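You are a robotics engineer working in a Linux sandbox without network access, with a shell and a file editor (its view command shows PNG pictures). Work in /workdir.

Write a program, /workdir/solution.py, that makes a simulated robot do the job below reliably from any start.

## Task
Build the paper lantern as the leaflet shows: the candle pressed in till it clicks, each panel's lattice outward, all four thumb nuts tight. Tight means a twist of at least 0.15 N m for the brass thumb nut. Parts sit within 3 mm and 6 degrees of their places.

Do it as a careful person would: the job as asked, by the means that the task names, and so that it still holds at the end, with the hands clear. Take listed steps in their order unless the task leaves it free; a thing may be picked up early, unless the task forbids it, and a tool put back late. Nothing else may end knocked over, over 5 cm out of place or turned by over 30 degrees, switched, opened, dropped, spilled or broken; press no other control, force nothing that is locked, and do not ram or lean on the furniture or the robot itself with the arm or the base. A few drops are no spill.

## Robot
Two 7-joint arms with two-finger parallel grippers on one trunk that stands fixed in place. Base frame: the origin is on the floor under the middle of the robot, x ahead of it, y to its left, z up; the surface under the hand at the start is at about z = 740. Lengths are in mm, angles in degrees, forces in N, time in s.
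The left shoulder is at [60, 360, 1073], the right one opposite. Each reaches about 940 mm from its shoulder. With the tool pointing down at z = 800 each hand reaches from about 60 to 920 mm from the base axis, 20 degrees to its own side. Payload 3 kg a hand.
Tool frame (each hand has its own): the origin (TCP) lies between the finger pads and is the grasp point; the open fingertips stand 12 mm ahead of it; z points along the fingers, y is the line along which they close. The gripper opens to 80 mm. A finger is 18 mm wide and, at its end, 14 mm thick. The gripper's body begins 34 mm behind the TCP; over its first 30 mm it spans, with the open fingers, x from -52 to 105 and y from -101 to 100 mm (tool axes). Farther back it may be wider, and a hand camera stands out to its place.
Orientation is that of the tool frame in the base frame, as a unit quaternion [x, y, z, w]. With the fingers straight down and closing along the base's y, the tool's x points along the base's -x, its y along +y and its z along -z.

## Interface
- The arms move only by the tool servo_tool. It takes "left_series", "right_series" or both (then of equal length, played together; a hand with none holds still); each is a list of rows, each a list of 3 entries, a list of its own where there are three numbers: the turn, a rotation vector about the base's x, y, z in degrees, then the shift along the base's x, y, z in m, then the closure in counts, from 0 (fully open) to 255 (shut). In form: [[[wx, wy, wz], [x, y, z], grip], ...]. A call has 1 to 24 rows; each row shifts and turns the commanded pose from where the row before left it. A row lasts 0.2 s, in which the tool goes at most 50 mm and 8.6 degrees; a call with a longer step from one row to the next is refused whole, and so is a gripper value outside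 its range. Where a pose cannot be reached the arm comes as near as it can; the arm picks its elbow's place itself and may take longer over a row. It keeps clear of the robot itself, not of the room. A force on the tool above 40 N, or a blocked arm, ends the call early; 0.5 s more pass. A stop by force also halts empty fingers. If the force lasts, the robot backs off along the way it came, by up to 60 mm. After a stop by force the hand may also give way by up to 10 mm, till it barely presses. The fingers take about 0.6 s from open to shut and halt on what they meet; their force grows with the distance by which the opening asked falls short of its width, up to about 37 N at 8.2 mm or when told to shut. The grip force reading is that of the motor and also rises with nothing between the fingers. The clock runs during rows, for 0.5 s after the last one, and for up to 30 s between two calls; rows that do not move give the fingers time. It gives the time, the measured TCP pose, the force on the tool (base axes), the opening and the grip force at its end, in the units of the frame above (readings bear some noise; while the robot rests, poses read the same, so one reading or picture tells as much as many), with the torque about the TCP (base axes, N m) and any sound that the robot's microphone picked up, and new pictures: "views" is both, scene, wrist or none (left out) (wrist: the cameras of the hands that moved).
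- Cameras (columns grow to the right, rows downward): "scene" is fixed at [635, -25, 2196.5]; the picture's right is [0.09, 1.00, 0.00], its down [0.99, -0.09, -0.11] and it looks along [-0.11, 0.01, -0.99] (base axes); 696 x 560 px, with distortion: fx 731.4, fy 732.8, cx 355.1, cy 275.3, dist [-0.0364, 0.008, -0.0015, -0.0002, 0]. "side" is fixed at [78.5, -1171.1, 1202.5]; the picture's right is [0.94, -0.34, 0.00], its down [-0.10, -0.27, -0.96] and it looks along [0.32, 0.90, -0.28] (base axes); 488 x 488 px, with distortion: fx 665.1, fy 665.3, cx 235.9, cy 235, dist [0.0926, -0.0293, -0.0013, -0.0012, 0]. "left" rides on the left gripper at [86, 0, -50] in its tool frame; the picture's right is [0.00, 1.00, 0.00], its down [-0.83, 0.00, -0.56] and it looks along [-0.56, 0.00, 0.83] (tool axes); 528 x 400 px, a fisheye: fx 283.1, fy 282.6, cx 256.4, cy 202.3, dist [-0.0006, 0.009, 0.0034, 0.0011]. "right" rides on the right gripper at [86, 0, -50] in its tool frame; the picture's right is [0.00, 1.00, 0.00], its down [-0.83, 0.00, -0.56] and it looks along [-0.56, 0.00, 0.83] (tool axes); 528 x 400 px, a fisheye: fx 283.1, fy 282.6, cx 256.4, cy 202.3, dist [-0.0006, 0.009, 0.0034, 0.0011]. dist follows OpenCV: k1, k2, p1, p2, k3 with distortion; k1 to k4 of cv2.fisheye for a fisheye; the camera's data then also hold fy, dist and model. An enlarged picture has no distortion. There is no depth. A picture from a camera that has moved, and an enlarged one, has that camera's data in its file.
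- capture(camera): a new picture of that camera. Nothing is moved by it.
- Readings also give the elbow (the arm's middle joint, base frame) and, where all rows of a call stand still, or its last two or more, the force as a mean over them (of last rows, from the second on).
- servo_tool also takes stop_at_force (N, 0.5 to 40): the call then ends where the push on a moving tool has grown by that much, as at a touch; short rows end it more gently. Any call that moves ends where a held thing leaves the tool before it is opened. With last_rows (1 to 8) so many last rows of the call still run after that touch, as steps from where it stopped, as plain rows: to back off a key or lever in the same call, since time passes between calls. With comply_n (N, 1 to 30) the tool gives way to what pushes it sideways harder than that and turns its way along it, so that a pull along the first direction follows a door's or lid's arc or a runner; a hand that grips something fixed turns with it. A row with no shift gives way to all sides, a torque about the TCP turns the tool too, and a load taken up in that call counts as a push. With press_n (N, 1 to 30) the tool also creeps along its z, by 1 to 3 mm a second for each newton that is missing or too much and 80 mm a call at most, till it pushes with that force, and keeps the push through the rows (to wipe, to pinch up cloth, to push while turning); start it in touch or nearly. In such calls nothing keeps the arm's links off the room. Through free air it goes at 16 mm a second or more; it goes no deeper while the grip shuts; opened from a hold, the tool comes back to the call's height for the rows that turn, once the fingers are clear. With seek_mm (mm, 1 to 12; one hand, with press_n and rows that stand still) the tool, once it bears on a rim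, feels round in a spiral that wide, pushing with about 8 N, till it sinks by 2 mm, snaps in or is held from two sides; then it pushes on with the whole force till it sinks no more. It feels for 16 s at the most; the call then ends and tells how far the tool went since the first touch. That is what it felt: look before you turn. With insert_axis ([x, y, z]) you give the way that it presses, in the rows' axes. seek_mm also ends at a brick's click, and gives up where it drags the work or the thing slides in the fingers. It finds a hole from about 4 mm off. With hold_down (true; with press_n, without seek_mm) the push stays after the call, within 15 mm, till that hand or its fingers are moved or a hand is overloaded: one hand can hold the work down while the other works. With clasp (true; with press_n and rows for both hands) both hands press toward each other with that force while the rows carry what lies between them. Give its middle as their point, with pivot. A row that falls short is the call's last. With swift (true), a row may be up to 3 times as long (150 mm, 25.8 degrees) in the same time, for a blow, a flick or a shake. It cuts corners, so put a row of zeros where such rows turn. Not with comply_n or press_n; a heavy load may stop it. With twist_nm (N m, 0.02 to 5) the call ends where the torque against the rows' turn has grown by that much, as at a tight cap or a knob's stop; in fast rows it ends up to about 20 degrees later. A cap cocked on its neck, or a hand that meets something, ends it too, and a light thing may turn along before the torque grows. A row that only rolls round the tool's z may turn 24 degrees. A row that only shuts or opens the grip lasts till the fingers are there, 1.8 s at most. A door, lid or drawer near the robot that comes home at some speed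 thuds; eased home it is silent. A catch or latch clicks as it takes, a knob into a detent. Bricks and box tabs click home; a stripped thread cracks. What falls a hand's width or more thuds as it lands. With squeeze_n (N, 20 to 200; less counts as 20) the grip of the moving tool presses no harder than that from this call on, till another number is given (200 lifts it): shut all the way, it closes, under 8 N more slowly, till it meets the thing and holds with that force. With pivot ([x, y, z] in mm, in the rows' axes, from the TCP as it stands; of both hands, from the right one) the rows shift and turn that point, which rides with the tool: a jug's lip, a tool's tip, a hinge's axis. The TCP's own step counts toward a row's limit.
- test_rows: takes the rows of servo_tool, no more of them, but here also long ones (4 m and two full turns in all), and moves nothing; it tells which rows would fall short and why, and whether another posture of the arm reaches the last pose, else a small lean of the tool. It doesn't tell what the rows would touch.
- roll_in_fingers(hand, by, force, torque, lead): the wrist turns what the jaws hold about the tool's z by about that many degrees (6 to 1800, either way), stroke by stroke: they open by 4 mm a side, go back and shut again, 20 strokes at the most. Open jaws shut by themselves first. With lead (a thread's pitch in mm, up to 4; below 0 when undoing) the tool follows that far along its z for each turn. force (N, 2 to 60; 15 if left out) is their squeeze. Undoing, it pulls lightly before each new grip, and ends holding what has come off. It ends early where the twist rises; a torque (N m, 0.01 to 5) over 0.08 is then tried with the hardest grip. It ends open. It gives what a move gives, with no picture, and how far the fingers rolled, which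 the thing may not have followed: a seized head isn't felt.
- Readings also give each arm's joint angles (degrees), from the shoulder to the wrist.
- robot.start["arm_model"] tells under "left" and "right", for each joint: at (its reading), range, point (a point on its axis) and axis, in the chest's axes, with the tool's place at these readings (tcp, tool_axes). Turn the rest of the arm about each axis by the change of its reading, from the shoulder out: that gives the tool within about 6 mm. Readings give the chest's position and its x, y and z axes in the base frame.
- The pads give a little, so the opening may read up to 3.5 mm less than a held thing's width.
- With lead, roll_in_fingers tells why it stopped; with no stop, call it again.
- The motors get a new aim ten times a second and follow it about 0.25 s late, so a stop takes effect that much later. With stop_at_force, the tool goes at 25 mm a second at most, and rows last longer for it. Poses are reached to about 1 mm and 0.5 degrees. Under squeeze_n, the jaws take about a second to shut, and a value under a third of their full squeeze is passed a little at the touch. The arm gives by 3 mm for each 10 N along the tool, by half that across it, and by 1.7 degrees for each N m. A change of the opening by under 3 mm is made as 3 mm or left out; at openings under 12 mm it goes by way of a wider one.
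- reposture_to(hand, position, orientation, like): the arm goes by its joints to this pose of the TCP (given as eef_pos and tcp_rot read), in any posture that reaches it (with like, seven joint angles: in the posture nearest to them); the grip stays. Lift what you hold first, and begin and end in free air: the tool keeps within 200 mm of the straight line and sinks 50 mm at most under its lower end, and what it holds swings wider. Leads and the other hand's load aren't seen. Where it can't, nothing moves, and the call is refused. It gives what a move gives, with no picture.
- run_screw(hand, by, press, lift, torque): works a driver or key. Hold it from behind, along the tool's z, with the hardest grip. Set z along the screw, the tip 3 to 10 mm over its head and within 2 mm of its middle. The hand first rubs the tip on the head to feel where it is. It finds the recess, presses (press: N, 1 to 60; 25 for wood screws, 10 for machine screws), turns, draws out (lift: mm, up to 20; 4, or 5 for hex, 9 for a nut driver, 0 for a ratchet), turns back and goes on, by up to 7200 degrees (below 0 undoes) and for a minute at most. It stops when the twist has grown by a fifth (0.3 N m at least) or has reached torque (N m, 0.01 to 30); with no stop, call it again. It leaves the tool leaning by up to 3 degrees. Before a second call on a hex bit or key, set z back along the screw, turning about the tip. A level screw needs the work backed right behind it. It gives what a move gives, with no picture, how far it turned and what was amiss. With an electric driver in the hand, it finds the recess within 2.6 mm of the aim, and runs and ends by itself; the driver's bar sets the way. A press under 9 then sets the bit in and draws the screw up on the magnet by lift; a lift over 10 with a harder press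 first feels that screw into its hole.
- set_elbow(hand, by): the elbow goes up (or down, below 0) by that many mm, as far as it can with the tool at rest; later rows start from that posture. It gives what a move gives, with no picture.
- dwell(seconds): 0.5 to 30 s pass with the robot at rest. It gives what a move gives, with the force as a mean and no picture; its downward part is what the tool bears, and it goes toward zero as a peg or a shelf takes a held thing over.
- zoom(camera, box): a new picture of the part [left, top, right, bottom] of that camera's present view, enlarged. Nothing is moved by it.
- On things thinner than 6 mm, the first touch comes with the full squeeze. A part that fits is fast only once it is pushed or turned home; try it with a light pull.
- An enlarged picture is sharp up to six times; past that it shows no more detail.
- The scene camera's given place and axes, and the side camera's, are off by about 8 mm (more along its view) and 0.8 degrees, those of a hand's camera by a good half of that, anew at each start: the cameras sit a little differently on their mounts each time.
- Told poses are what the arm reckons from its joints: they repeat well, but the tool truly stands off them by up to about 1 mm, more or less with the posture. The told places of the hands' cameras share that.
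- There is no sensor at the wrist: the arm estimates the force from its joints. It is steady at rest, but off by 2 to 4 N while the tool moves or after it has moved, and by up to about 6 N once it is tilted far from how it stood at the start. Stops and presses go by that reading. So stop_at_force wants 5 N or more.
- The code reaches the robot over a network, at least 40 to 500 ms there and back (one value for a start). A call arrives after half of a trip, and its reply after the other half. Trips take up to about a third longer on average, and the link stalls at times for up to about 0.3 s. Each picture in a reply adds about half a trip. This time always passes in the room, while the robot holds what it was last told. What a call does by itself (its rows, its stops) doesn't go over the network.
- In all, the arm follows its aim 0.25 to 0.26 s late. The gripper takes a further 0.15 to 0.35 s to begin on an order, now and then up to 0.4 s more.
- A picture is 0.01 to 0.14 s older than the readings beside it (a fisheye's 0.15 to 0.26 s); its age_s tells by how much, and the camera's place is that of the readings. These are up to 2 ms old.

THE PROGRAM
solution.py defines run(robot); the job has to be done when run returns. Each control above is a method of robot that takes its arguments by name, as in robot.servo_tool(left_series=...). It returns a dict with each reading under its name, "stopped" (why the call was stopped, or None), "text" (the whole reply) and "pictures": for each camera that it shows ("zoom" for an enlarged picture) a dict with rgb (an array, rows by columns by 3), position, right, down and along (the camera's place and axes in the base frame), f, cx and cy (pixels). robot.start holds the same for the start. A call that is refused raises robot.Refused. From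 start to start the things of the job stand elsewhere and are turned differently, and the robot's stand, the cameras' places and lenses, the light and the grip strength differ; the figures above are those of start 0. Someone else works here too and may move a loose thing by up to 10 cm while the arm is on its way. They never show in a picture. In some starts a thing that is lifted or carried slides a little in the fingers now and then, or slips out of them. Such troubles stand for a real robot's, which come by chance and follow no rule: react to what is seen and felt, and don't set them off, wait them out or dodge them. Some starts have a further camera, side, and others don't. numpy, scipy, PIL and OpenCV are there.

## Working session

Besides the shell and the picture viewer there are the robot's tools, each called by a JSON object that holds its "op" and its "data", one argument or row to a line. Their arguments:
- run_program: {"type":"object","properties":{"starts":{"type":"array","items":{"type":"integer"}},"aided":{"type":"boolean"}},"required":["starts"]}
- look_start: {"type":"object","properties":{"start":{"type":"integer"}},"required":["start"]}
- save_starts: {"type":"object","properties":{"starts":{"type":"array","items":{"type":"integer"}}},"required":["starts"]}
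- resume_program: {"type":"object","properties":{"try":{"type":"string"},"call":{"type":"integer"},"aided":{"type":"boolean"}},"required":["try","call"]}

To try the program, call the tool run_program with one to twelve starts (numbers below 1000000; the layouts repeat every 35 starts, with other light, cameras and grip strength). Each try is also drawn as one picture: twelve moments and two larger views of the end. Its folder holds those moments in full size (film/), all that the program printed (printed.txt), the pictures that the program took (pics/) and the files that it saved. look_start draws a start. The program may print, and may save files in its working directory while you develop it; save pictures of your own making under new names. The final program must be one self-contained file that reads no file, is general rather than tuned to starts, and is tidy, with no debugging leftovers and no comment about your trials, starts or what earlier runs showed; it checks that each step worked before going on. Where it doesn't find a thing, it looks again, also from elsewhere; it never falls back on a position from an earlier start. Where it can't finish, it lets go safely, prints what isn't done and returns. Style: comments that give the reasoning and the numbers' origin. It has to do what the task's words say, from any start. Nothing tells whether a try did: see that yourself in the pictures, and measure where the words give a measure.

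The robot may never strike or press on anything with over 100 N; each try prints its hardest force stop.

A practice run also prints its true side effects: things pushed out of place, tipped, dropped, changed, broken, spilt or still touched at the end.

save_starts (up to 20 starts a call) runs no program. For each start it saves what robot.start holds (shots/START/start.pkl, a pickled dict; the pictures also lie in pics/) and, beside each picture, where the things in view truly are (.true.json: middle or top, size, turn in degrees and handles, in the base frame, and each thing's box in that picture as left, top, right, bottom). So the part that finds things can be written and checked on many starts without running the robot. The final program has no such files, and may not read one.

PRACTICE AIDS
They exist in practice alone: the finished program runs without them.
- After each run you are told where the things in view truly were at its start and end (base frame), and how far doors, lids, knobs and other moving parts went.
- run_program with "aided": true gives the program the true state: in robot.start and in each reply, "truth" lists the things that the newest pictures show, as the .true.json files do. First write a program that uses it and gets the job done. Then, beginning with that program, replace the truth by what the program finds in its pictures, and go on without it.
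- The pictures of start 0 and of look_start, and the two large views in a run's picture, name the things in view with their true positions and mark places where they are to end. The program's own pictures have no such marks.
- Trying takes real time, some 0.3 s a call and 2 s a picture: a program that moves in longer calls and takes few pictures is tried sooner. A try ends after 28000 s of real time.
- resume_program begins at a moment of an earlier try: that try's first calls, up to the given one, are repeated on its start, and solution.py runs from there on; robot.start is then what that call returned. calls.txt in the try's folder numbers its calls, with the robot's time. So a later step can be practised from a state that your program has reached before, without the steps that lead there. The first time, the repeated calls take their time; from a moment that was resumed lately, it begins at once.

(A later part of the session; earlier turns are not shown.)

```bash
cd /workdir; cat src/b_camera.py src/c_vision.py
```

```text
# ---------------------------------------------------------------------------------------------
# Pictures
# ---------------------------------------------------------------------------------------------

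# The hand camera on its mount as it is told (columns: right, down, along, place in the tool frame).
MOUNT = np.array([[0, -0.8269, -0.5624, 86.3], [1, 0, 0, 0], [0, -0.5624, 0.8269, -50], [0, 0, 0, 1]])

# Pictures are scaled so that the table has this colour. Each material then has a typical
# log(R/G), log(G/B) and log(G/table's G); the first two rise in shade. Per material: the three
# means, the slopes of the first two against the third, and the three spreads.
TABLE_COLOUR = np.array([120.0, 145.0, 115.0])
COLOURS = np.array([
    [-0.18, 0.22, -0.10, 0.00, -0.03, 0.030, 0.06, 0.45],   # GREEN
    [0.26, 0.30, -1.10, -0.12, -0.13, 0.085, 0.09, 0.60],   # DARK
    [0.29, 0.48, -0.50, -0.17, -0.25, 0.055, 0.08, 0.45],   # WOOD
    [0.07, 0.32, 0.10, -0.09, -0.17, 0.040, 0.06, 0.40],    # PALE
    [0.42, 1.30, -1.00, -0.10, 0.00, 0.200, 0.42, 0.65],    # BRASS
    [-0.03, 0.10, 0.45, -0.03, -0.20, 0.040, 0.07, 0.30],   # WHITE
    [0.00, 0.10, -2.30, 0.00, 0.00, 0.150, 0.18, 0.65],     # BLACK
], np.float32)


def likelihoods(rgb):
    """How well each colour suits each material; the last entry stands for anything else."""
    red, green, blue = np.moveaxis(np.log(rgb + 4), -1, 0)[..., None]
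    shade = green - np.log(np.float32(TABLE_COLOUR[1])) - COLOURS[:, 2]
    misfit = (((red - green - COLOURS[:, 0] - COLOURS[:, 3] * shade) / COLOURS[:, 5]) ** 2
              + ((green - blue - COLOURS[:, 1] - COLOURS[:, 4] * shade) / COLOURS[:, 6]) ** 2
              + (shade / COLOURS[:, 7]) ** 2)
    density = (1 + misfit / 8) ** -5.5 / COLOURS[:, 5:].prod(1)
    return np.concatenate([density, np.full_like(red, 0.3)], -1)


def told_pose(picture):
    T = np.eye(4)
    T[:3, :3] = Rotation.from_matrix(np.c_[picture["right"], picture["down"], picture["along"]]).as_matrix()
    T[:3, 3] = picture["position"]
    return T


def colour_balance(picture):
    """The gains that give the table its colour, from a wide picture that it fills for the most part."""
    rgb = picture["rgb"][40:280, 100:-100].reshape(-1, 3).astype(float) + 1
    greenish = (rgb[:, 1] > 1.01 * rgb[:, 0]) & (rgb[:, 1] > 1.12 * rgb[:, 2])
    return TABLE_COLOUR / np.median(rgb[greenish] if greenish.mean() > 0.1 else rgb, axis=0)


class Lens:
    """Maps points in the camera's axes to pixels (of the fisheye, or of an enlargement)."""

    def __init__(self, picture):
        self.focal = np.array([picture["f"], picture.get("fy", picture["f"])])
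        self.middle = np.array([picture["cx"], picture["cy"]])
        self.size = np.array(picture["rgb"].shape[1::-1])
        self.fisheye = picture["dist"] if picture.get("model") == "fisheye" else None

    def project(self, points):
        radius = np.maximum(np.hypot(points[..., 0], points[..., 1]), 1e-9)
        angle = np.arctan2(radius, points[..., 2])
        if self.fisheye is None:
            spread = np.tan(np.minimum(angle, 1.5))
        else:
            spread = angle * np.polyval([*self.fisheye[::-1], 1], angle ** 2)
        return self.middle + self.focal * points[..., :2] * (spread / radius)[..., None]


class View:
    """A hand camera's picture with its colour cast taken out, and where the camera was."""

    def __init__(self, picture, mount, balance, screens):
        self.lens = Lens(picture)
        self.tool = told_pose(picture) @ inverse(MOUNT)
        self.mount = mount
        self.rgb = (picture["rgb"] * balance).astype(np.float32)
        self.screens = [Thing("hand", self.tool, solids=screens)]   # the hand hides things too
        self._materials = None

    @property
    def camera(self):
        return self.tool @ self.mount.pose

    @property
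    def materials(self):
        """For each pixel, the chance that it shows each material."""
        if self._materials is None:
            odds = likelihoods(cv2.GaussianBlur(self.rgb, (0, 0), 0.7))
            self._materials = odds / odds.sum(-1, keepdims=True)
        return self._materials

    def project(self, points):
        return self.lens.project(apply(inverse(self.camera), points))

    def shows(self, pixels):
        inside = ((pixels >= 1) & (pixels <= self.lens.size - 2)).all(-1)
        if self.lens.fisheye is not None:   # the fisheye's corners are black
            inside &= np.linalg.norm((pixels - self.lens.middle) / self.lens.focal, axis=-1) < 1.05
        return inside

    def colours(self, pixels):
        """Pixels come as rows by columns by 2."""
        grid = pixels.astype(np.float32)
        return cv2.remap(self.rgb, grid[..., 0], grid[..., 1], cv2.INTER_LINEAR, borderMode=cv2.BORDER_REPLICATE)

    def cast(self, points, things):
        origin = self.camera[:3, 3]
        return cast(origin, unit(points - origin), [*things, *self.screens])

    def uncovered(self, things):
        """The pixels that neither the hand nor one of these things takes up."""
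        free = np.ones(self.rgb.shape[:2], np.uint8)
        for thing in [*things, *self.screens]:
            for solid in thing.solids:
                points = apply(inverse(self.camera) @ thing.pose, np.r_[solid.corners, solid.edge_points])
                points = points[points[:, 2] > 0.2 * np.linalg.norm(points, axis=1)]
                if len(points) > 2:
                    cv2.fillConvexPoly(free, cv2.convexHull(np.round(self.lens.project(points)).astype(np.int32)), 0)
        return free > 0

    def look_up(self, points, uncovered):
        """The pixel (row, column) of each point, and whether the picture tells anything there."""
        pixels = self.project(points)
        columns, rows = np.moveaxis(np.clip(np.round(pixels), 0, self.lens.size - 1).astype(int), -1, 0)
        return rows, columns, self.shows(pixels) & uncovered[rows, columns]


def hand_solids(opening):
    """What the camera sees of its own hand. The pads are exact, the rest is a cover."""
    solids = [box(HAND, 60, 210, (-100, -29))]
    for side in (-1, 1):
        inner = side * opening / 2
        solids += [box(HAND, 18.4, (inner, inner + side * 14.5), (-7, 11)),
                   box(HAND, 23, (inner + side * 7, inner + side * 28), (-34, -5))]
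    return solids
# ---------------------------------------------------------------------------------------------
# Finding things by their colours
# ---------------------------------------------------------------------------------------------

CELL = 5.0
GRID = np.stack(np.meshgrid(np.arange(200, 1150, CELL), np.arange(-800, 800, CELL), indexing="ij"), -1)


def grid_at(height):
    return np.concatenate([GRID, np.full((*GRID.shape[:2], 1), height)], -1)


def material_map(views, things, material, height):
    """For each cell of the table: the views' summed chances of that material at that height,
    and how many views show the cell past the known things."""
    total, count = np.zeros(GRID.shape[:2]), np.zeros(GRID.shape[:2])
    for view in views:
        rows, columns, shown = view.look_up(grid_at(height), view.uncovered(things))
        total += view.materials[rows, columns, material] * shown
        count += shown
    return total, count


def appearance(view, group):
    """Sample points of the group as this view would see it, and of the table right around it:
    their places, materials and weights. Small patches weigh more than their area."""
    origin = view.camera[:3, 3]
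    corners = np.concatenate([thing.corners() for thing in group])
    shadow = origin + (corners - origin) * ((origin[2] - TABLE) / np.maximum(origin[2] - corners[:, 2:], 20))
    askew = pose(yaw=yaw_of(group[0].pose) + 17)   # so that no row of samples runs along an edge
    shadow = apply(inverse(askew), shadow)
    low, high = shadow.min(0) - 10, shadow.max(0) + 10
    step = np.sqrt(np.prod((high - low)[:2]) / 900)
    x, y = np.meshgrid(np.arange(low[0], high[0], step), np.arange(low[1], high[1], step))
    spots = apply(askew, np.c_[x.ravel(), y.ravel(), np.full(x.size, TABLE)])
    rays = unit(spots - origin)
    material, reach = cast(origin, rays, group)
    hit = np.isfinite(reach)
    used = ndimage.binary_dilation(hit.reshape(x.shape), iterations=max(2, int(7 / step))).ravel()
    spots[hit] = origin + rays[hit] * reach[hit, None]
    weights = np.bincount(material[used])[material[used]] ** -0.5
    return spots[used], material[used], weights / weights.sum()


def match(views, masks, group, shifts):
    """How well the group, shifted over the table by each of these, suits the views: 0 to 1."""
    total, seen = 0.05, 0.15   # a place that no view shows scores a third
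    for view, uncovered in zip(views, masks):
        points, material, weights = appearance(view, group)
        rows, columns, shown = view.look_up(points + shifts[:, None], uncovered)
        total = total + (view.materials[rows, columns, material] * shown) @ weights
        seen = seen + shown @ weights
    return total / seen


def settle_on(views, masks, group, radius, symmetry):
    """Moves the group to its best match within that radius, in ever finer steps; gives the score."""
    thing = group[0]
    turns = np.arange(0, symmetry, 15.0) if symmetry else [0]
    for step in (radius / 4, radius / 10, min(radius / 24, 1.5)):
        span = np.arange(-4, 5) * step if step > radius / 5 else np.arange(-2, 3) * step
        shifts = np.array([(x, y, 0) for x in span for y in span])
        middle, start, best = pose(*thing.corners().mean(0)), thing.pose, (-1, None)
        for turn in turns:
            thing.pose = middle @ pose(yaw=turn) @ inverse(middle) @ start
            scores = match(views, masks, group, shifts)
            if scores.max() > best[0]:
                best = scores.max(), pose(*shifts[scores.argmax()]) @ thing.pose
        thing.pose = best[1]
        if symmetry:
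            turns = np.arange(-2, 3) * (turns[1] - turns[0]) / 3
    return best[0]


# Per kind: the material that gives it away and that material's height over the table, the size
# of the patch, and the turn after which the thing looks the same (0: any).
CLUES = {
    "post stand": (PALE, 28, 100, 90), "panel stand": (PALE, 26, 130, 180), "base": (DARK, 30, 130, 90),
    "frame": (DARK, 14, 150, 90), "candle": (WHITE, 25, 35, 180), "nut": (BRASS, 13, 20, 0),
    "post": (WOOD, 15, 50, 180), "panel": (WHITE, 4, 100, 180),
}


def search(views, group, others, around=None, radius=np.inf):
    """Moves the group to where it suits the views best, anywhere or near a place; gives the score."""
    thing = group[0]
    material, height, size, symmetry = CLUES[thing.kind]
    total, count = material_map(views, others, material, TABLE + height)
    green, green_count = material_map(views, others, GREEN, TABLE)
    # A likely place has much of the material, and table around it.
    promise = ndimage.uniform_filter(total / (count + 0.1), int(size / CELL))
    promise *= ndimage.uniform_filter(green / (green_count + 0.1), int(2 * size / CELL))
    if around is not None:
        promise[np.linalg.norm(GRID - around[:2, 3], axis=-1) > radius] = 0
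    masks = [view.uncovered(others) for view in views]
    start, best = thing.pose, (0.0, thing.pose)
    middle = thing.corners().mean(0)
    for _ in range(6):
        if promise.max() < 0.02 or best[0] > 0.85:
            break
        spot = GRID[np.unravel_index(promise.argmax(), promise.shape)]
        promise[np.linalg.norm(GRID - spot, axis=-1) < 0.6 * size] = 0
        thing.pose = pose(*(spot - middle[:2])) @ start
        score = settle_on(views, masks, group, 0.45 * size, symmetry)
        if score > best[0]:
            best = score, thing.pose
    thing.pose = best[1]
    return best[0]


# ---------------------------------------------------------------------------------------------
# Measuring things by their edges
# ---------------------------------------------------------------------------------------------

PROFILE = np.arange(-15, 16)


def find_edges(view, points, tangents, things, span):
    """For the model's edge points that this view shows between two materials: their indices,
    their directions across the edge in the picture, pixels per mm, and where the picture has
    such an edge within span mm (with a weight, 0 where it has none)."""
    origin = view.camera[:3, 3]
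    index = np.flatnonzero(view.shows(view.project(points)))
    across = np.cross(tangents[index], unit(points[index] - origin))
    slanted = np.linalg.norm(across, axis=1) > 0.15
    index, across = index[slanted], unit(across[slanted])
    first, first_reach = view.cast(points[index] - 0.04 * across, things)
    second, second_reach = view.cast(points[index] + 0.04 * across, things)
    nearest = np.minimum(first_reach, second_reach) - np.linalg.norm(points[index] - origin, axis=1)
    usable = (first != second) & (first != HAND) & (second != HAND) & (np.abs(nearest) < 4.0)
    index, across, first, second = index[usable], across[usable], first[usable], second[usable]
    if not len(index):
        return None
    pixels = view.project(points[index])
    along = unit(view.project(points[index] + 0.5 * tangents[index]) - pixels)
    normal = view.project(points[index] + across) - pixels
    normal -= along * (normal * along).sum(1, keepdims=True)
    scale = np.linalg.norm(normal, axis=1)
    normal = unit(normal)
    step = np.maximum(span * scale / 12, 0.8)
    line = pixels[:, None] + normal[:, None] * (step[:, None] * PROFILE)[..., None]
    colours = np.mean([view.colours(line + k * along[:, None]) for k in (-2, -1, 0, 1, 2)], axis=0)
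    # An edge is a peak of the colour's change, with the first material before it and the second after.
    change = np.linalg.norm(colours[:, 2:] - colours[:, :-2], axis=2)
    odds = np.log(likelihoods(colours) + 0.3)
    rows = np.arange(len(index))
    verdict = odds[rows, :, first] - odds[rows, :, second]
    plausible = np.clip((verdict[:, :-6] - verdict[:, 6:]) / 3 - 0.2, 0, 1)
    before, peak, after = change[:, 1:-3], change[:, 2:-2], change[:, 3:-1]
    offsets = step[:, None] * PROFILE[3:-3]
    nearness = np.exp(-0.5 * (offsets / np.maximum(0.7 * span * scale, 1.5)[:, None]) ** 2)
    merit = np.sqrt(peak) * plausible * nearness * (peak >= before) * (peak > after) * (peak > 5)
    merit *= view.shows(line[:, :-6]) & view.shows(line[:, 6:])
    best = merit.argmax(1)
    before, peak, after = before[rows, best], peak[rows, best], after[rows, best]
    found = offsets[rows, best] + step * 0.5 * (after - before) / np.maximum(2 * peak - before - after, 1e-3)
    weight = (merit[rows, best] > 0.3) * plausible[rows, best] * np.minimum(peak / 20, 1)
    return index, normal, scale, pixels + normal * (found * (weight > 0))[:, None], weight


def fit(views, unknowns, things, span, parts=None):
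    """Moves things till their edges lie on those in the views; gives each part's share that do.

    unknowns: for each thing to move, how far it may be off along and about the axes of its own
    frame, or of a pose given as a third entry. things: all that may hide them or lie behind them.
    parts: the things whose edges count, if not the unknowns.
    """
    parts = parts or [unknown[0] for unknown in unknowns]
    things = list({id(thing): thing for thing in [*parts, *things]}.values())
    owner = np.concatenate([np.full(len(part.edge_points), k) for k, part in enumerate(parts)])
    movers = [(thing, thing.place, inverse(thing.pose) @ about[0] if about else np.eye(4))
              for thing, _, *about in unknowns]
    freedom = np.concatenate([unknown[1] for unknown in unknowns]).astype(float)
    basis = np.diag(freedom)[freedom > 0]
    change = np.zeros(len(basis))

    def move(amounts):
        for (thing, start, about), (x, y, z, roll, pitch, yaw) in zip(movers, (amounts @ basis).reshape(-1, 6)):
            thing.place = start @ about @ pose(x, y, z, yaw, pitch, roll) @ inverse(about)
        return np.concatenate([apply(part.pose, part.edge_points) for part in parts])

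    def misses(amounts):
        points = move(amounts)
        return np.concatenate([((view.project(points[index]) - target) * normal).sum(1) / scale
                               for view, (index, normal, scale, target, _) in seen])

    for span in np.geomspace(span, 0.5, max(2, int(np.log2(span) + 3))):
        points = move(change)
        tangents = np.concatenate([part.edge_tangents @ part.pose[:3, :3].T for part in parts])
        seen = [(view, find_edges(view, points, tangents, things, span)) for view in views]
        seen = [(view, edges) for view, edges in seen if edges is not None]
        if not seen:
            return np.zeros(len(parts))
        index, scale, weight = (np.concatenate([edges[k] for _, edges in seen]) for k in (0, 2, 4))
        noise = np.hypot(0.1, 0.4 / scale)
        for _ in range(4):
            miss = misses(change)
            slope = np.stack([(misses(change + 0.01 * e) - miss) / 0.01 for e in np.eye(len(basis))], 1)
            trust = weight / noise ** 2 / (1 + (miss / np.hypot(1.5 * noise, span / 4)) ** 2) ** 2
            # Neighbouring samples err alike, so a part's count as no more than 40 for each view.
            trust *= np.minimum(1, 40 * len(seen) / np.bincount(owner[index])[owner[index]])
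            change -= np.linalg.solve(slope.T @ (trust[:, None] * slope) + np.eye(len(basis)),
                                      slope.T @ (trust * miss) + change)
    agree = (weight > 0) & (np.abs(misses(change)) < 0.3 + 2.5 * noise)
    return np.bincount(owner[index], agree, len(parts)) / np.maximum(np.bincount(owner[index], None, len(parts)), 8)
```

```bash
cd /workdir; cat src/d_arm.py src/e_plan.py
```

```text
# ---------------------------------------------------------------------------------------------
# An arm
# ---------------------------------------------------------------------------------------------

UPPER_ARM, FOREARM = 327.0, 393.0   # from the arm's model
LONGEST_STRETCH = 708.0             # a little short of straight
STRIDE = 35.0                       # a row may go 50 mm and 8.6 degrees


def between(start, end, share):
    result = np.eye(4)
    result[:3, :3] = Rotation.from_rotvec(turn_between(start, end) * share, degrees=True).as_matrix() @ start[:3, :3]
    result[:3, 3] = start[:3, 3] + (end[:3, 3] - start[:3, 3]) * share
    return result


def line(start, end, step=STRIDE):
    """The poses on the straight way, one for each row."""
    count = int(max(np.linalg.norm(end[:3, 3] - start[:3, 3]) / step, np.linalg.norm(turn_between(start, end)) / 8)) + 1
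    return [between(start, end, (k + 1) / count) for k in range(count)]


class Arm:
    def __init__(self, robot, name):
        self.robot, self.name = robot, name
        self.side = 1 if name == "left" else -1
        self.shoulder = np.array([60.0, 360.0 * self.side, 1073.0])
        self.hand = Thing("hand", np.eye(4), solids=[])      # holds what the fingers hold
        self.mount = Thing("camera", MOUNT, solids=[])
        self.balance = self.lens = None
        self.closure = 0
        self.read(robot.start)
        # Rows count from the pose last commanded, and the joints stick by up to 0.5 mm short of
        # that, so the commanded pose is kept apart from the measured one.
        self.aim = self.hand.pose

    def read(self, reply):
        measured = pose(*reply[self.name + "_eef_pos"])
        measured[:3, :3] = Rotation.from_quat(reply[self.name + "_tcp_rot"]).as_matrix()
        self.hand.pose = measured
        self.opening = reply[self.name + "_opening"]
        self.force = np.array(reply[self.name + "_ft_force"])
        self.torque = np.array(reply[self.name + "_ft_torque"])
        self.reply = reply

    def rows(self, path, start):
        return {self.name + "_series": [
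            [turn_between(a, b).tolist(), ((b[:3, 3] - a[:3, 3]) / 1000).tolist(), self.closure]
            for a, b in zip([start, *path], path)]}

    def follow(self, path, **options):
        """Goes through these poses; gives why it was stopped, or None."""
        for first in range(0, len(path), 24):
            part = path[first:first + 24]
            self.read(self.robot.servo_tool(**self.rows(part, self.aim), **options))
            if self.reply["stopped"]:
                self.aim = self.hand.pose
                return self.reply["stopped"]
            self.aim = part[-1]
        return None

    def move(self, target, step=STRIDE, **options):
        return self.follow(line(self.aim, target, step), **options)

    def rest(self, rows=2):
        self.follow([self.aim] * rows)

    def open_to(self, width, **options):
        self.closure = int(round(255 * (1 - width / 80)))
        self.follow([self.aim], **options)

    def outward(self, T):
        return unit(T[:2, 3] - self.shoulder[:2])

    def heading(self, T):
        return np.degrees(np.arctan2(*self.outward(T)[::-1]))

    def wrist_turn(self, T):
        """About what the last joint reads at this pose: the tool's yaw against the arm's heading."""
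        return (self.side * (tool_yaw(T) - self.heading(T)) + 225) % 360 - 225

    def wrist(self, T):
        """It lies 207 mm behind the TCP and from there 88 mm across the tool, toward the shoulder."""
        behind = T[:3, 3] - 207 * T[:3, 2]
        inward = self.shoulder - behind
        return behind + 88 * unit(inward - (inward @ T[:3, 2]) * T[:3, 2])

    def stretch(self, T):
        return np.linalg.norm(self.wrist(T) - self.shoulder)

    def reaches(self, T):
        """The last joint turns from -209 to 119 degrees; some of that is spared."""
        return 230 < self.stretch(T) < LONGEST_STRETCH + 1 and -198 < self.wrist_turn(T) < 108

    def pulled_in(self, T):
        """The pose moved toward the shoulder as far as it takes to be in reach."""
        return pose(*-1.1 * max(self.stretch(T) - LONGEST_STRETCH + 2, 0) * self.outward(T)) @ T

    def forearm(self, T):
        """From the wrist toward the elbow, which is taken to stand lower than it does."""
        wrist = self.wrist(T)
        span, back = np.linalg.norm(self.shoulder - wrist), unit(self.shoulder - wrist)
        rise = 0.7 * np.arccos(min(1.0, (FOREARM ** 2 + span ** 2 - UPPER_ARM ** 2) / (2 * FOREARM * span)))
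        return wrist, np.cos(rise) * back + np.sin(rise) * unit(np.array([0, 0, 1]) - back[2] * back)

    def across(self, start, end, bulge):
        """A way that turns the last joint within its range and bulges toward the shoulder."""
        turn = self.side * (self.wrist_turn(end) - self.wrist_turn(start)) + self.heading(end) - self.heading(start)
        unturned = turned(end, -turn)
        count = 1 + int(max((np.linalg.norm(end[:3, 3] - start[:3, 3]) + 3 * bulge) / STRIDE,
                            (abs(turn) + np.linalg.norm(turn_between(start, unturned))) / 8))
        way = []
        for share in np.arange(1, count + 1) / count:
            T = turned(between(start, unturned, share), turn * share)
            way.append(pose(*-bulge * np.sin(np.pi * share) * self.outward(T)) @ T)
        return way

    def would_follow(self, path):
        """The robot's own word on a way. It takes 24 rows, 4 m and two turns, so it is told every
        few poses, of the first 85 at the most."""
        path = path[:85][::-4][::-1]
        return not any("fall short" in key for key in self.robot.test_rows(**self.rows(path, self.aim)))

    def view(self, picture):
        if self.balance is None:
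            self.balance, self.lens = colour_balance(picture), Lens(picture)
        view = View(picture, self.mount, self.balance, hand_solids(self.opening))
        self.hand.pose = view.tool   # the camera's data tell it with more digits
        return view

    def look(self):
        return self.view(self.robot.capture(camera=self.name)["pictures"][self.name])

    def zoom(self, points, margin=8):
        """An enlarged picture of these points, or the wide one if they fill most of it."""
        lens = self.lens
        pixels = lens.project(apply(inverse(self.hand.pose @ self.mount.pose), points))
        pixels = np.clip(pixels, 0, lens.size)
        half = np.maximum(np.ptp(pixels, axis=0) / 2 + margin, 36)
        if (half > 0.42 * lens.size).any():
            return self.look()
        middle = np.clip((pixels.min(0) + pixels.max(0)) / 2, half, lens.size - half)
        part = [int(v) for v in (*(middle - half), *(middle + half))]
        return self.view(self.robot.zoom(camera=self.name, box=part)["pictures"]["zoom"])
# ---------------------------------------------------------------------------------------------
# Choosing grips and ways
# ---------------------------------------------------------------------------------------------

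CLEAR_HEIGHT = 948.0   # the lantern with a nut standing on a stud reaches up to 939


def hand_boxes(opening):
    """The hand as boxes in the tool frame (x, |y| and z, each from and to), as measured in
    pictures. All but the fingers carry a margin of 4 mm."""
    inner = opening / 2
    return np.array([
        [-9.5, 9.5, inner, inner + 15, -5, 10.5], [-6, 6, inner, inner + 15, 10, 12],   # fingertips
        [-11, 11, inner, inner + 19, -10, -5], [-12, 12, inner, inner + 28, -34, -10],  # fingers
        [-30, 30, 0, 105, -110, -33],                                                   # body
        [70, 99, 0, 17, -110, -47], [28, 113, 0, 17, -110, -67],                        # camera
        [-57, -28, 0, 34, -110, -41],                                                   # plug
        [-68, 68, 0, 68, -270, -106]])                                                  # wrist


def box_gaps(points, boxes):
    """From the nearest of these points to the nearest of these boxes; 0 inside."""
    outside = np.maximum(boxes[:, None, 0::2] - points, points - boxes[:, None, 1::2]).clip(0)
    return np.sqrt((outside ** 2).sum(-1).min(initial=1e6))


def room(arm, T, opening, obstacles):
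    """How far the hand and the forearm keep off the obstacles at this pose; 0 if they touch them
    or the table."""
    boxes = hand_boxes(opening)
    extremes = np.stack([boxes[:, 0:2], boxes[:, [3, 3]] * [-1, 1], boxes[:, 4:6]], 1) * T[2, :3, None]
    lowest = T[2, 3] + extremes.min(2).sum(1).min()
    if lowest < TABLE + 1:
        return 0.0
    obstacles = obstacles[obstacles[:, 2] > lowest - 25]
    wrist, toward_elbow = arm.forearm(T)
    along = np.clip((obstacles - wrist) @ toward_elbow, 0, FOREARM)
    forearm = np.linalg.norm(obstacles - wrist - np.outer(along, toward_elbow), axis=1).min(initial=1e3) - 75
    local = apply(inverse(T), obstacles[np.linalg.norm(obstacles - T[:3, 3], axis=1) < 300])
    local[:, 1] = np.abs(local[:, 1])
    return max(0.0, min(forearm, box_gaps(local, boxes)))


def column_room(arm, T, opening, obstacles, straight=25):
    """The least room on the way up from this pose, whose first part has to be straight."""
    if not (arm.reaches(T) and arm.reaches(raised(T, straight))):
        return 0.0
    least = np.inf
    for height in (0, 15, 35, 60, 90, 130, 180):
        least = min(least, room(arm, arm.pulled_in(raised(T, height)), opening, obstacles))
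        if least == 0:
            break
    return least


def route(arm, start, goal, opening, obstacles, load=None):
    """A clear way up, across and down, or None. load: the held thing's corners in the tool frame."""
    hang = 35.0 if load is None else max(35.0, *(T[2, 3] - apply(T, load)[:, 2].min() for T in (start, goal)))
    up, over = (raised(T, max(CLEAR_HEIGHT + hang - T[2, 3], 0)) for T in (start, goal))
    rising, sinking = (line(a, b) if a[2, 3] != b[2, 3] else [] for a, b in ((start, up), (over, goal)))
    for bulge in (0, 70, 150):
        middle = [arm.pulled_in(T) for T in arm.across(up, over, bulge)]
        if all(room(arm, T, opening, obstacles) > 0 for T in middle) and (load is None or all(
                np.linalg.norm(obstacles - corner, axis=1).min() > 15 for T in middle[::2] for corner in apply(T, load))):
            return [arm.pulled_in(T) for T in rising] + middle + [arm.pulled_in(T) for T in sinking]
    return None


def load_corners(thing, grip):
    """The corners of the box around a thing, in the frame of a tool that has this grip on it."""
    corners = apply(inverse(thing.pose), thing.corners())
    x, y, z = np.c_[corners.min(0), corners.max(0)]
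    return apply(inverse(grip), np.stack(np.meshgrid(x, y, z), -1).reshape(-1, 3))


def grips(places, yaws, leans):
    """Tool poses in a thing's frame, each with its cost: leaning and gripping off the first place
    are for where nothing else reaches."""
    return [(abs(lean) / 8 + np.linalg.norm(np.subtract(place, places[0])) / 25, tool(*place, yaw, lean))
            for place in places for yaw in yaws for lean in leans]


ALL_ROUND = range(0, 360, 15)
# The fingertips stand 12 mm ahead of the TCP: these heights keep them 3 mm off what lies below.
GRIPS = {
    "base": grips([(0, 0, BASE_TOP + 15)], ALL_ROUND, (0, -10, 10, -20, 20)),   # by the cup
    "post": grips([(0, 0, POST_LENGTH - 8)], (0, 90, 180, 270), (0, -8, 8, -16, 16, -24, 24, -32, 32, -40, 40)),
    "panel": grips([(x, 0, PANEL_HEIGHT - 7) for x in (0, -15, 15, -30, 30)], (0, 180),
                   (0, -8, 8, -16, 16, -24, 24, -32, 32)),
    "frame": [(cost, pose(yaw=side) @ T) for side in (0, 90, 180, 270)
              for cost, T in grips([(x, 62, 15.5) for x in (0, -20, 20)], (0, 180), (0, -10, 10, -20, 20))],
    "nut": grips([(0, 0, 15)], ALL_ROUND, (0,)),   # upright, as it is to be turned about the tool's axis
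    # The candle lies with its x downward. Taken at a slant, it comes upright at the opposite slant.
    "candle": [(abs(lean - 45) / 8, tool(-1, 0, 35, 0, lean)) for lean in (45, 40, 50)],
}
# For merely moving a thing to a better place.
ANY_GRIPS = {
    "nut": grips([(0, 0, 16)], ALL_ROUND, (0, -10, 10, -20, 20, -30, 30, -42)),
    "candle": [(abs(lean) / 8, tool(-1, 0, CANDLE_LENGTH / 2, 0, 90 + lean) @ pose(yaw=turn))
               for lean in (0, -15, 15, -30, 30, -42, 42) for turn in (0, 180)],
    "frame": GRIPS["frame"],
}
WIDTH = {"base": 44.0, "candle": 36.0, "post": 20.0, "panel": 4.5, "frame": 26.0, "nut": 23.0}
OPENING = {"base": 62.0, "candle": 52.0, "post": 36.0, "panel": 16.0, "frame": 42.0, "nut": 38.0}


def ranked_plans(arm, thing, choices, seats, obstacles, straight=25):
    """The grips and seats with which this arm can take the thing and set it down, best first."""
    opening, plans = OPENING[thing.kind], []
    for cost, grip in sorted(choices, key=lambda choice: choice[0]):
        if plans and cost > min(plan[0] for plan in plans) + 1:
            break
        start = thing.pose @ grip
        start_room = column_room(arm, start, opening, obstacles)
        for seat in seats if start_room > 0 else []:
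            end = seat.pose @ grip
            end_room = column_room(arm, end, opening, obstacles, straight)
            if end_room > 0:
                # Room counts most; then a short way for the last joint, well within its range.
                turns = np.array([arm.wrist_turn(start), arm.wrist_turn(end)])
                plans.append((cost + seat.cost + 6 / (1 + start_room) + 6 / (1 + end_room)
                              + np.ptp(turns) / 300 + np.abs(turns + 30).sum() / 400, grip, seat))
    return [plan[1:] for plan in sorted(plans, key=lambda plan: plan[0])]


class Seat(Thing):
    """Where a part is to go, with what speaks against choosing this place."""

    def __init__(self, place, holder=None, cost=0.0):
        super().__init__("seat", place, holder, [])
        self.cost = cost
```

```bash
cd /workdir; cat dev.py tw.py truth.py exp.py explib.py; for f in e2.py e3.py e4.py e6.py e7.py e8.py; do echo "#### $f"; cat $f; done
```

```text
import glob,json,pickle,sys,cv2,numpy as np
def source(parts='abcdefgh'):
    return '\n\n'.join(open(f).read().rstrip('\n')+'\n' for f in sorted(glob.glob('/workdir/src/*.py')) if f.split('/')[-1][0] in parts)
def loadpic(f):
    f=f[:-4] if f.endswith('.png') else f
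    p=json.load(open(f+'.json')); p={k:(np.array(v) if isinstance(v,list) else v) for k,v in p.items()}
    p['rgb']=cv2.imread(f+'.png')[:,:,::-1].copy(); return p
from dev import *
exec(source())
from truth import things as _things
def tworld(i):
    W=[]; T=_things(i); 
    for t in T:
        x,y,z=t['centre']; n=t['name']; a=t['yaw']
        if n=='lantern base': W.append(Thing('base',pose(x,y,740,a)))
        if n=='lantern top frame': W.append(Thing('frame',pose(x,y,740,a)))
        if n=='brass thumb nut': W.append(Thing('nut',pose(x,y,740,a)))
        if n=='lantern post': W.append(Thing('post',pose(x,y,768,a)))
        if n=='paper panel': W.append(Thing('panel',pose(x,y,748,a)))
        if n=='candle': W.append(Thing('candle',pose(x,y,758,a+180)@pose(pitch=90)@pose(z=-27.5)))
    for k,n,m in (('post stand','lantern post',0),('panel stand','paper panel',0)):
        P=[t for t in T if t['name']==n]; c=np.mean([t['centre'] for t in P],0)
        W.append(Thing(k,pose(c[0],c[1],740,P[0]['yaw'])))
    return W
def draw(view,things,scale=1):
    im=np.clip(view.rgb,0,255).astype(np.uint8)[:,:,::-1].copy()
    if scale!=1: im=cv2.resize(im,None,fx=scale,fy=scale,interpolation=cv2.INTER_CUBIC)
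    for t in things:
        T=t.pose; P=apply(T,np.concatenate([s.edge_points for s in t.solids])); G=np.concatenate([s.edge_tangents for s in t.solids])@T[:3,:3].T
        e=find_edges(view,P,G,things,0.8)
        if e is None: continue
        uv=(view.project(P[e[0]])+.5)*scale-.5
        for (u,v),w in zip(uv,e[4]): cv2.circle(im,(int(round(u)),int(round(v))),0 if scale*view.lens.focal[0]<700 else 1,(255,255,0) if w>0 else (255,0,255),-1)
    return im
def mkgroup(kind):
    t=Thing(kind,pose(600,0,740)); g=[t]
    if kind=='post stand': g+=[Thing('post',pose(30*i,30*j,28),t) for i,j in CORNERS]
    if kind=='panel stand': g+=[Thing('panel',pose(0,y,8),t) for y in(-60,-20,20,60)]
    if kind=='candle': t.pose=pose(600,0,758,pitch=90)
    return g
import json,glob,pickle,numpy as np
def things(i):
    out=[]
    for f in glob.glob(f'/workdir/shots/{i}/pics/*.true.json'):
        for t in json.load(open(f))['things']:
            if not any(o['name']==t['name'] and o['centre']==t['centre'] for o in out): out.append(t)
    return out
# usage: python3 exp.py file  -> solution.py = src + truth helpers + experiment
import sys
from dev import source
open('solution.py','w').write(source(sys.argv[2] if len(sys.argv)>2 else 'abcd')+open('explib.py').read()+open(sys.argv[1]).read())

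import pickle,warnings
warnings.simplefilter('ignore')
np.set_printoptions(precision=2,suppress=True,linewidth=200)
def TR(r,n): return [t for t in r['truth'] if t['name']==n]
def rep(a,tag):
    r=a.reply
    print(tag,r['time_s'],a.hand.pose[:3,3],'aim',a.aim[:3,3],'F',a.force,'T',a.torque,'o',a.opening,(r['stopped'] or '')[30:170],{k:v for k,v in r.items() if 'sound' in k or 'heard' in k})
def pp(T): return f"{T[:3,3]} ypr {Rotation.from_matrix(T[:3,:3]).as_euler('ZYX',degrees=True)}"
def side(robot,P,half,name,cam='side'):
    c=SIDE
    d=np.array(P)-c['position']; H,W=c['rgb'].shape[:2]
    z=d@c['along']; u=c['cx']+c['f']*(d@c['right'])/z; v=c['cy']+c['f']*(d@c['down'])/z; r=c['f']*half/z
    p=robot.zoom(camera=cam,box=[int(np.clip(x,0,m)) for x,m in zip((u-r,v-r,u+r,v+r),(W,H,W,H))])['pictures']['zoom']
    cv2.imwrite(name+'.png',p['rgb'][:,:,::-1])
def draw(view,things,name=None,scale=1):
    im=np.clip(view.rgb,0,255).astype(np.uint8)[:,:,::-1].copy()
    if scale!=1: im=cv2.resize(im,None,fx=scale,fy=scale,interpolation=cv2.INTER_CUBIC)
    for t in things:
        if not len(t.edge_points): continue
        T=t.pose; P=apply(T,t.edge_points); G=t.edge_tangents@T[:3,:3].T
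        e=find_edges(view,P,G,things,0.8)
        if e is None: continue
        uv=(view.project(P[e[0]])+.5)*scale-.5
        for (u,v),w in zip(uv,e[4]): cv2.circle(im,(int(round(u)),int(round(v))),0 if scale*view.lens.focal[0]<500 else 1,(255,255,0) if w>0 else (255,0,255),-1)
    if name: cv2.imwrite(name+'.png',im)
    return im
def tworld(T):
    W=[]
    for t in T:
        x,y,z=t['centre']; n=t['name']; a=t['yaw']
        if n=='lantern base': W.append(Thing('base',pose(x,y,740,a)))
        if n=='lantern top frame': W.append(Thing('frame',pose(x,y,740,a)))
        if n=='brass thumb nut': W.append(Thing('nut',pose(x,y,740,a)))
        if n=='lantern post': W.append(Thing('post',pose(x,y,768,a)))
        if n=='paper panel': W.append(Thing('panel',pose(x,y,748,a)))
        if n=='candle': W.append(Thing('candle',pose(x,y,758,a+180)@pose(pitch=90)@pose(z=-27.5)))
    for k,n in (('post stand','lantern post'),('panel stand','paper panel')):
        P=[t for t in T if t['name']==n]; c=np.mean([t['centre'] for t in P],0)
        W.append(Thing(k,pose(c[0],c[1],740,P[0]['yaw'])))
    return W
def K(W,k): return [t for t in W if t.kind==k]
def swing(a,T,z=None):
    """travel with unwrapped yaw"""
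    s=a.aim; z=z or max(s[2,3],T[2,3])
    s1=raised(s,z-s[2,3]); e1=raised(T,z-T[2,3])
    az=lambda P: np.degrees(np.arctan2(*(P[:2,3]-a.shoulder[:2])[::-1]))
    dy=a.side*(a.wrist_turn(e1)-a.wrist_turn(s1))+az(e1)-az(s1)
    n=int(abs(dy)/90)+1; path=line(s,s1); last=s1
    loc=lambda P: pose(*P[:3,3])@pose(yaw=-tool_yaw(P))@pose(*-P[:3,3])@P
    for k in range(1,n+1):
        M=between(loc(s1),loc(e1),k/n); M=pose(*M[:3,3])@pose(yaw=tool_yaw(s1)+dy*k/n)@pose(*-M[:3,3])@M
        path+=line(last,M); last=M
    path+=line(last,T)
    r=a.follow(path+[T,T])
    if r: rep(a,'STOP')
def setup(robot):
    L,R=Arm(robot,'left'),Arm(robot,'right')
    R.mount.place=MOUNT@pose(-0.39,1.67,6.46,0.15,0.04,0.1); L.mount.place=MOUNT@pose(0.43,-1.02,0.14,0.13,0.18,-0.2)
    global SIDE; SIDE=dict(position=np.array([78.5,-1171.1,1202.5]),right=np.array([.94,-.34,0]),down=np.array([-.1,-.27,-.96]),along=np.array([.32,.9,-.28]),f=665,cx=235.9,cy=235,rgb=np.zeros((488,488)))
    return L,R
def guarded(a,T,f=10):
    r=a.move(T,step=5,stop_at_force=f); rep(a,'guard'); return r
T0=[{'name': 'lantern base', 'centre': [503.0, -68.0, 760.0], 'yaw': 88.0}, {'name': 'lantern post', 'centre': [644.0, -164.0, 835.0], 'yaw': 16.0}, {'name': 'paper panel', 'centre': [642.0, 225.0, 812.0], 'yaw': -100.0}, {'name': 'lantern post', 'centre': [660.0, -221.0, 835.0], 'yaw': -74.0}, {'name': 'paper panel', 'centre': [686.0, 217.0, 812.0], 'yaw': -100.0}, {'name': 'lantern post', 'centre': [718.0, -205.0, 835.0], 'yaw': 106.0}, {'name': 'paper panel', 'centre': [721.0, 211.0, 812.0], 'yaw': -100.0}, {'name': 'lantern post', 'centre': [701.0, -147.0, 835.0], 'yaw': -164.0}, {'name': 'paper panel', 'centre': [764.0, 204.0, 812.0], 'yaw': -100.0}, {'name': 'lantern top frame', 'centre': [440.0, 354.0, 747.0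], 'yaw': -92.0}, {'name': 'candle', 'centre': [461.0, -413.0, 758.0], 'yaw': -143.0}, {'name': 'brass thumb nut', 'centre': [752.0, 6.0, 748.0], 'yaw': -92.0}, {'name': 'brass thumb nut', 'centre': [545.0, -182.0, 748.0], 'yaw': -176.0}, {'name': 'brass thumb nut', 'centre': [671.0, -336.0, 748.0], 'yaw': -168.0}, {'name': 'brass thumb nut', 'centre': [697.0, -45.0, 748.0], 'yaw': 90.0}, {'name': 'panel stand', 'centre': [703.0, 214.0, 753.0], 'yaw': -100.0}]
#### e2.py
def run(robot):
    W=tworld(robot.start['truth']); base=K(W,'base')[0]; base.pose=pose(502.8,-67.7,740,87.7)
    L,R=setup(robot); a=R
    L.move(tool(400,560,1120))
    c=K(W,'candle')[0]
    swing(a,tool(461+86,-413,1000,0)); a.look()
    v=a.zoom(c.corners(),14)
    mid=pose(*c.corners().mean(0))
    print(fit([v],[(c,[5,5,0,0,0,5],mid)],W,8),pp(c.pose)); draw(v,[c],'c0')
    w=c.pose[:3,2]; p=apply(c.pose,[0,0,30]); yaw=np.degrees(np.arctan2(w[1],w[0]))
    G=tool(p[0],p[1],759,yaw,-45); print(G[:3,2],w,a.wrist_turn(G))
    a.open_to(60); swing(a,raised(G,40),950); guarded(a,G); a.look()
    a.open_to(0,squeeze_n=25); rep(a,'shut'); c.hand_to(a.hand)
    a.move(raised(G,60)); a.rest(); draw(a.zoom(c.corners()),[c],'c1')
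    goal=base.pose@pose(0,0,32)
    best=None
    for k in range(4):
        T=goal@pose(yaw=90*k)@inverse(c.place)
        if best is None or T[0,2]>best[0,2]: best=T
    T=best; print(pp(T),T[:3,2])
    swing(a,raised(T,30),980); v=a.look(); draw(v,[c,base],'c2',2); side(robot,base.pose[:3,3]+[0,0,60],70,'c3')
    guarded(a,raised(T,-3),8); side(robot,base.pose[:3,3]+[0,0,60],70,'c4')
    a.open_to(50); a.move(raised(a.aim,80)); c.hand_to(None)
    a.open_to(10)
    x,y=base.pose[:2,3]
    swing(a,tool(x,y,850,0)); side(robot,base.pose[:3,3]+[0,0,60],70,'c5')
    for f in (8,12,12,12):
        guarded(a,tool(x,y,815,0),f); print(a.reply['text'][:0])
    side(robot,base.pose[:3,3]+[0,0,60],70,'c6')
    a.move(tool(x,y,900,0)); a.rest(); side(robot,base.pose[:3,3]+[0,0,60],70,'c7'); draw(a.zoom(base.corners()),[base],'c8')
#### e3.py
def run(robot):
    W=tworld(T0); base=K(W,'base')[0]; base.pose=pose(502.8,-67.7,740,87.7); c=K(W,'candle')[0]; c.pose=base.pose@pose(z=32.5)
    L,R=setup(robot); a=R
    a.open_to(44); a.move(tool(520,-100,1090,0)); a.look()
    posts=sorted(K(W,'post'),key=lambda t:t.pose[0,3])
    free=[base.pose@pose(60*i,60*j,30,np.degrees(np.arctan2(-j,-i))-45) for i,j in CORNERS]
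    for n,p in enumerate(posts):
        x,y=p.pose[:2,3]; yaw=(yaw_of(p.pose)+45)%90-45
        swing(a,tool(x,y,950,yaw),1000)
        v=a.zoom(p.corners())
        print(fit([v],[(p,[3,3,0,0,0,3])],W,4),pp(p.pose)); draw(v,[p]+W,f'p{n}a')
        x,y=p.pose[:2,3]; yaw=(yaw_of(p.pose)+45)%90-45
        G=tool(x,y,890,yaw); a.move(G); a.rest(); a.open_to(0,squeeze_n=200); rep(a,'shut'); p.hand_to(a.hand)
        a.move(raised(G,30),10); rep(a,'lift')
        goal=min(free,key=lambda T:abs((yaw_of(T)-yaw_of(p.pose)+180)%360-180)); free=[f for f in free if f is not goal]
        T=goal@inverse(p.place); before=p.place
        swing(a,raised(T,26),1085)
        v=a.zoom(np.r_[apply(goal,[[-25,-25,0],[25,25,0],[25,-25,0],[-25,25,0]]),p.corners()[:8]])
        print(fit([v],[(p,[2,.4,2,0,2,0],a.hand.pose),(base,[1,1,0,0,0,.5])],W,3),pp(inverse(before)@p.place),pp(base.pose)); draw(v,[p]+W,f'p{n}b')
        guarded(a,raised(T,-3),10)
        a.open_to(44); p.hand_to(None); a.move(raised(a.aim,60)); a.rest()
        v=a.zoom(p.corners()); p.pose=goal
        print(fit([v],[(p,[.5,.5,0,2,2,3])],W,3),pp(inverse(goal)@p.pose)); draw(v,[p]+W,f'p{n}c')
    swing(a,tool(500,-68,1050,0)); side(robot,[503,-68,840],130,'s0'); draw(a.zoom(np.r_[base.corners(),*[p.corners() for p in posts]]),W,'s1')
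    swing(a,tool(400,-560,1120,0))
#### e4.py
def run(robot):
    W=tworld(T0); base=K(W,'base')[0]; base.pose=pose(502.8,-67.2,740,87.7); c=K(W,'candle')[0]; c.pose=base.pose@pose(z=32.5)
    L,R=setup(robot); a=L
    posts=K(W,'post')
    for p,(i,j) in zip(posts,CORNERS): p.pose=base.pose@pose(60*i,60*j,30,np.degrees(np.arctan2(-j,-i))-45); p.hand_to(base)
    a.open_to(30); a.move(tool(560,230,1090,0)); a.look()
    panels=sorted(K(W,'panel'),key=lambda t:t.pose[0,3])
    for n,p in enumerate(panels):
        x,y=p.pose[:2,3]; yaw=yaw_of(p.pose)
        swing(a,tool(x,y,930,yaw),1000)
        v=a.zoom(p.corners())
        print(fit([v],[(p,[3,3,0,2,0,2],p.pose@pose(z=9))],W,5),pp(p.pose)); draw(v,[p]+W,f'p{n}a')
        x,y,z=apply(p.pose,[0,0,121]); yaw=yaw_of(p.pose)
        G=tool(x,y,z,yaw); a.move(G); a.rest(); a.open_to(0,squeeze_n=200); rep(a,'shut'); p.hand_to(a.hand)
        p.place=inverse(tool(0,0,121))
        a.move(raised(G,30),10); rep(a,'lift')
        goal=base.pose@pose(yaw=90*n)@pose(0,-60,30)
        two=sorted(posts,key=lambda q:distance(q.pose,goal))[:2]
        T=goal@inverse(p.place)
        swing(a,raised(T,158),1075)
        for it,h in enumerate((158,134,134)):
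            if it: a.move(raised(T,h),10); a.rest()
            tops=np.concatenate([apply(q.pose,[[i*14,j*14,z] for i,j in CORNERS for z in (100,152)]) for q in two])
            v=a.zoom(tops)
            sh=fit([v],[(p,[1,.4,.3,.4,.7,.1],a.hand.pose)]+[(q,[1,1,0,.2,.2,1]) for q in two],W,3 if it==0 else 1.5); draw(v,[p]+W,f'p{n}b{it}')
            e=[apply(inverse(p.pose),apply(q.pose,[0,0,130])) for q in two]
            print(sh,'inhand',pp(tool(0,0,121)@p.place),'tops in panel frame',e)
            ends=np.array([apply(q.pose,[0,0,130]) for q in two]); d=ends[1]-ends[0]; d*=np.sign(d@goal[:3,0])
            g=pose(*ends.mean(0)[:2],770,np.degrees(np.arctan2(d[1],d[0])))
            T=g@inverse(p.place)
        side(robot,g[:3,3]+[0,0,135],75,f'p{n}s')
        r=guarded(a,raised(T,120),6); print(a.hand.pose[:3,3]-T[:3,3])
        if not r:
            r=guarded(a,raised(T,-2),10); print(a.hand.pose[:3,3]-T[:3,3])
        if a.hand.pose[2,3]-T[2,3]>50: return
        a.open_to(30); p.hand_to(None); p.pose=g; a.move(raised(a.aim,60)); a.rest()
    swing(a,tool(400,560,1120,0))
#### e6.py
def run(robot):
    W=tworld(T0); base=K(W,'base')[0]; base.pose=pose(502.8,-67.2,740,87.7); c=K(W,'candle')[0]; c.pose=base.pose@pose(z=32.5)
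    L,R=setup(robot); a=L
    posts=K(W,'post')
    for p,(i,j) in zip(posts,CORNERS): p.pose=base.pose@pose(60*i,60*j,30,np.degrees(np.arctan2(-j,-i))-45); p.hand_to(base)
    a.open_to(30); a.move(tool(560,230,1090,0)); a.look()
    p=sorted(K(W,'panel'),key=lambda t:t.pose[0,3])[0]
    x,y=p.pose[:2,3]; yaw=yaw_of(p.pose)
    swing(a,tool(x,y,930,yaw),1000)
    v=a.zoom(p.corners())
    print(fit([v],[(p,[3,3,0,2,0,2],p.pose@pose(z=9))],W,5),pp(p.pose))
    G=p.pose@tool(0,0,121); a.move(G@pose(z=-30)); a.move(G); a.rest(); a.open_to(0,squeeze_n=200); rep(a,'shut'); p.hand_to(a.hand)
    a.move(G@pose(z=-30),10); rep(a,'lift')
    goal=base.pose@pose(0,-60,30)
    two=sorted(posts,key=lambda q:distance(q.pose,goal))[:2]
    swing(a,tool(500,150,1075,60),1075)
    v=a.zoom(apply(p.pose,[[54,-6,0],[54,6,0],[54,0,60],[60,0,0]])); v2=a.zoom(p.corners())
    print(fit([v,v2],[(p,[.7,1,.3,.4,.5,.1],a.hand.pose)],W,2),pp(tool(0,0,121)@p.place)); draw(v,[p],'h0'); draw(v2,[p],'h1')
    T=goal@inverse(p.place); swing(a,raised(T,158),1075)
    for k,(dx,dy) in enumerate([(0,0),(0,0),(.8,0),(1.5,0),(2.2,0),(0,0),(-.8,0),(-1.5,0),(-2.2,0),(0,0),(0,.6),(0,1.1),(0,1.6),(0,0),(0,-.6),(0,-1.1),(0,-1.6),(0,0)]):
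        if k: 
            H=g@pose(dx,dy,132.5)@inverse(p.place); a.move(pose(*off)@H,10); a.rest(); off=off+0.4*(H[:3,3]-a.hand.pose[:3,3])
        else: off=np.zeros(3)
        tops=np.concatenate([apply(q.pose,[[i*14,j*14,z] for i,j in CORNERS for z in (100,152)]) for q in two])
        v=a.zoom(tops)
        sh=fit([v],[(q,[1,1,0,.2,.2,1]) for q in two],W,3 if k==0 else 1.5)
        e=[apply(inverse(p.pose),apply(q.pose,[0,0,130])) for q in two]
        ends=np.array([apply(q.pose,[0,0,130]) for q in two]); d=ends[1]-ends[0]; d*=np.sign(d@goal[:3,0])
        g=pose(*ends.mean(0)[:2],770,np.degrees(np.arctan2(d[1],d[0])))
        if k:
            r=a.move(raised(a.aim,-9),1.5,stop_at_force=6); depth=900-p.pose[2,3]
            print((dx,dy),'tops',e[0],e[1],'STOP' if r else 'in',round(depth,1),a.force)
            a.move(raised(a.aim,depth+3),3)
#### e7.py
def run(robot):
    W=tworld(T0); base=K(W,'base')[0]; base.pose=pose(502.8,-67.2,740,87.7); c=K(W,'candle')[0]; c.pose=base.pose@pose(z=32.5)
    L,R=setup(robot); a=L
    posts=K(W,'post')
    for p,(i,j) in zip(posts,CORNERS): p.pose=base.pose@pose(60*i,60*j,30,np.degrees(np.arctan2(-j,-i))-45); p.hand_to(base)
    a.open_to(50); a.move(tool(560,230,1090,0)); a.look()
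    f=K(W,'frame')[0]; f.pose=f.pose@pose(yaw=90)
    G=f.pose@tool(0,62,15); swing(a,raised(G,130),1000); v=a.look()
    print(fit([v],[(f,[3,3,0,0,0,2])],W,5),pp(f.pose)); draw(v,[f],'f0',2)
    G=f.pose@tool(0,62,15); a.move(raised(G,20)); guarded(a,G); a.open_to(0,squeeze_n=200); rep(a,'shut'); f.hand_to(a.hand)
    a.move(raised(G,80)); a.rest(); rep(a,'lift'); v=a.look(); b=f.place
    print(fit([v],[(f,[1,1,1,1,1,1],a.hand.pose)],W,3),pp(inverse(b)@f.place)); draw(v,[f],'f1',2)
    goal=base.pose@pose(z=160,yaw=-90); T=goal@inverse(f.place)
    swing(a,raised(T,26),1000); v=a.look(); b=f.place
    print(fit([v],[(f,[1,1,1,1,1,1],a.hand.pose),(base,[1,1,0,0,0,.5])],W,3,parts=[f,base]+posts),pp(inverse(b)@f.place),pp(base.pose)); draw(v,[f]+W,'f2',2)
    side(robot,[503,-68,910],110,'f3')
    goal=base.pose@pose(z=160,yaw=-90); T=goal@inverse(f.place); a.move(raised(T,25))
    guarded(a,raised(T,-2),10); print(pp(T)); side(robot,[503,-68,910],110,'f4')
    a.open_to(50); f.hand_to(None); f.pose=goal; a.move(raised(a.aim,60)); swing(a,tool(400,560,1120,0))
    a=R; a.open_to(44); a.look()
    n=min(K(W,'nut'),key=lambda t:t.pose[1,3]); x,y=n.pose[:2,3]
    swing(a,tool(x,y,830,0),1000); v=a.zoom(n.corners(),14)
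    print(fit([v],[(n,[3,3,0,0,0,0])],W,5),pp(n.pose)); draw(v,[n],'n0')
    G=tool(*n.pose[:2,3],756,0); guarded(a,G); a.open_to(0,squeeze_n=200); rep(a,'shut'); n.hand_to(a.hand)
    a.move(raised(G,80)); a.rest(); v=a.zoom(n.corners(),14); b=n.place
    print(fit([v],[(n,[1,1,1,0,0,0],a.hand.pose)],W,3),pp(inverse(b)@n.place)); draw(v,[n],'n1')
    p=min(posts,key=lambda q:q.pose[0,3]+q.pose[1,3]); x,y=p.pose[:2,3]
    swing(a,tool(x,y,922+16+12,0),1000); v=a.zoom(np.r_[n.corners(),apply(p.pose,[[-20,-20,144],[20,20,144],[20,-20,144],[-20,20,144]])],14); draw(v,[n]+W,'n2')
    side(robot,[x,y,925],35,'n3')
    guarded(a,tool(x,y,925,0),6); side(robot,[x,y,925],35,'n4')
#### e8.py
def run(robot):
    L,R=setup(robot); a=R; a.closure=255
    a.move(raised(a.aim,4)); x,y=441-2,-125.3
    a.move(tool(x,y,943,0)); a.rest()
    guarded(a,tool(x,y,925,0),6); side(robot,[x,y,925],35,'n0')
    for k in range(4):
        r=robot.roll_in_fingers(hand='right',by=720,force=15,torque=0.25,lead=1.0); a.read(r); print(r['text'][:420].split('time_s')[0]); rep(a,'roll'); print([k for k in r if not k.startswith(('left','right'))])
        side(robot,[x,y,925],35,f'n{k+1}')
    a.aim=a.hand.pose; a.closure=100; a.move(raised(a.aim,60)); a.look()
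    for k,yaw in enumerate((0,90,180,-60)):
        swing(a,tool(671,-336+0,830,yaw),1000) if 0 else None
    a=L; a.open_to(44); swing(R,tool(400,-560,1120,0)); a.look()
    for k,yaw in enumerate((-30,-120,60,-200)):
        swing(a,tool(697,-45+0,960,yaw) ,1000); a.move(raised(a.aim,0)); a.rest()
        a.zoom(Thing('nut',pose(697,-45,740)).corners(),14); a.zoom(Thing('nut',pose(752,6,740)).corners(),14)
```

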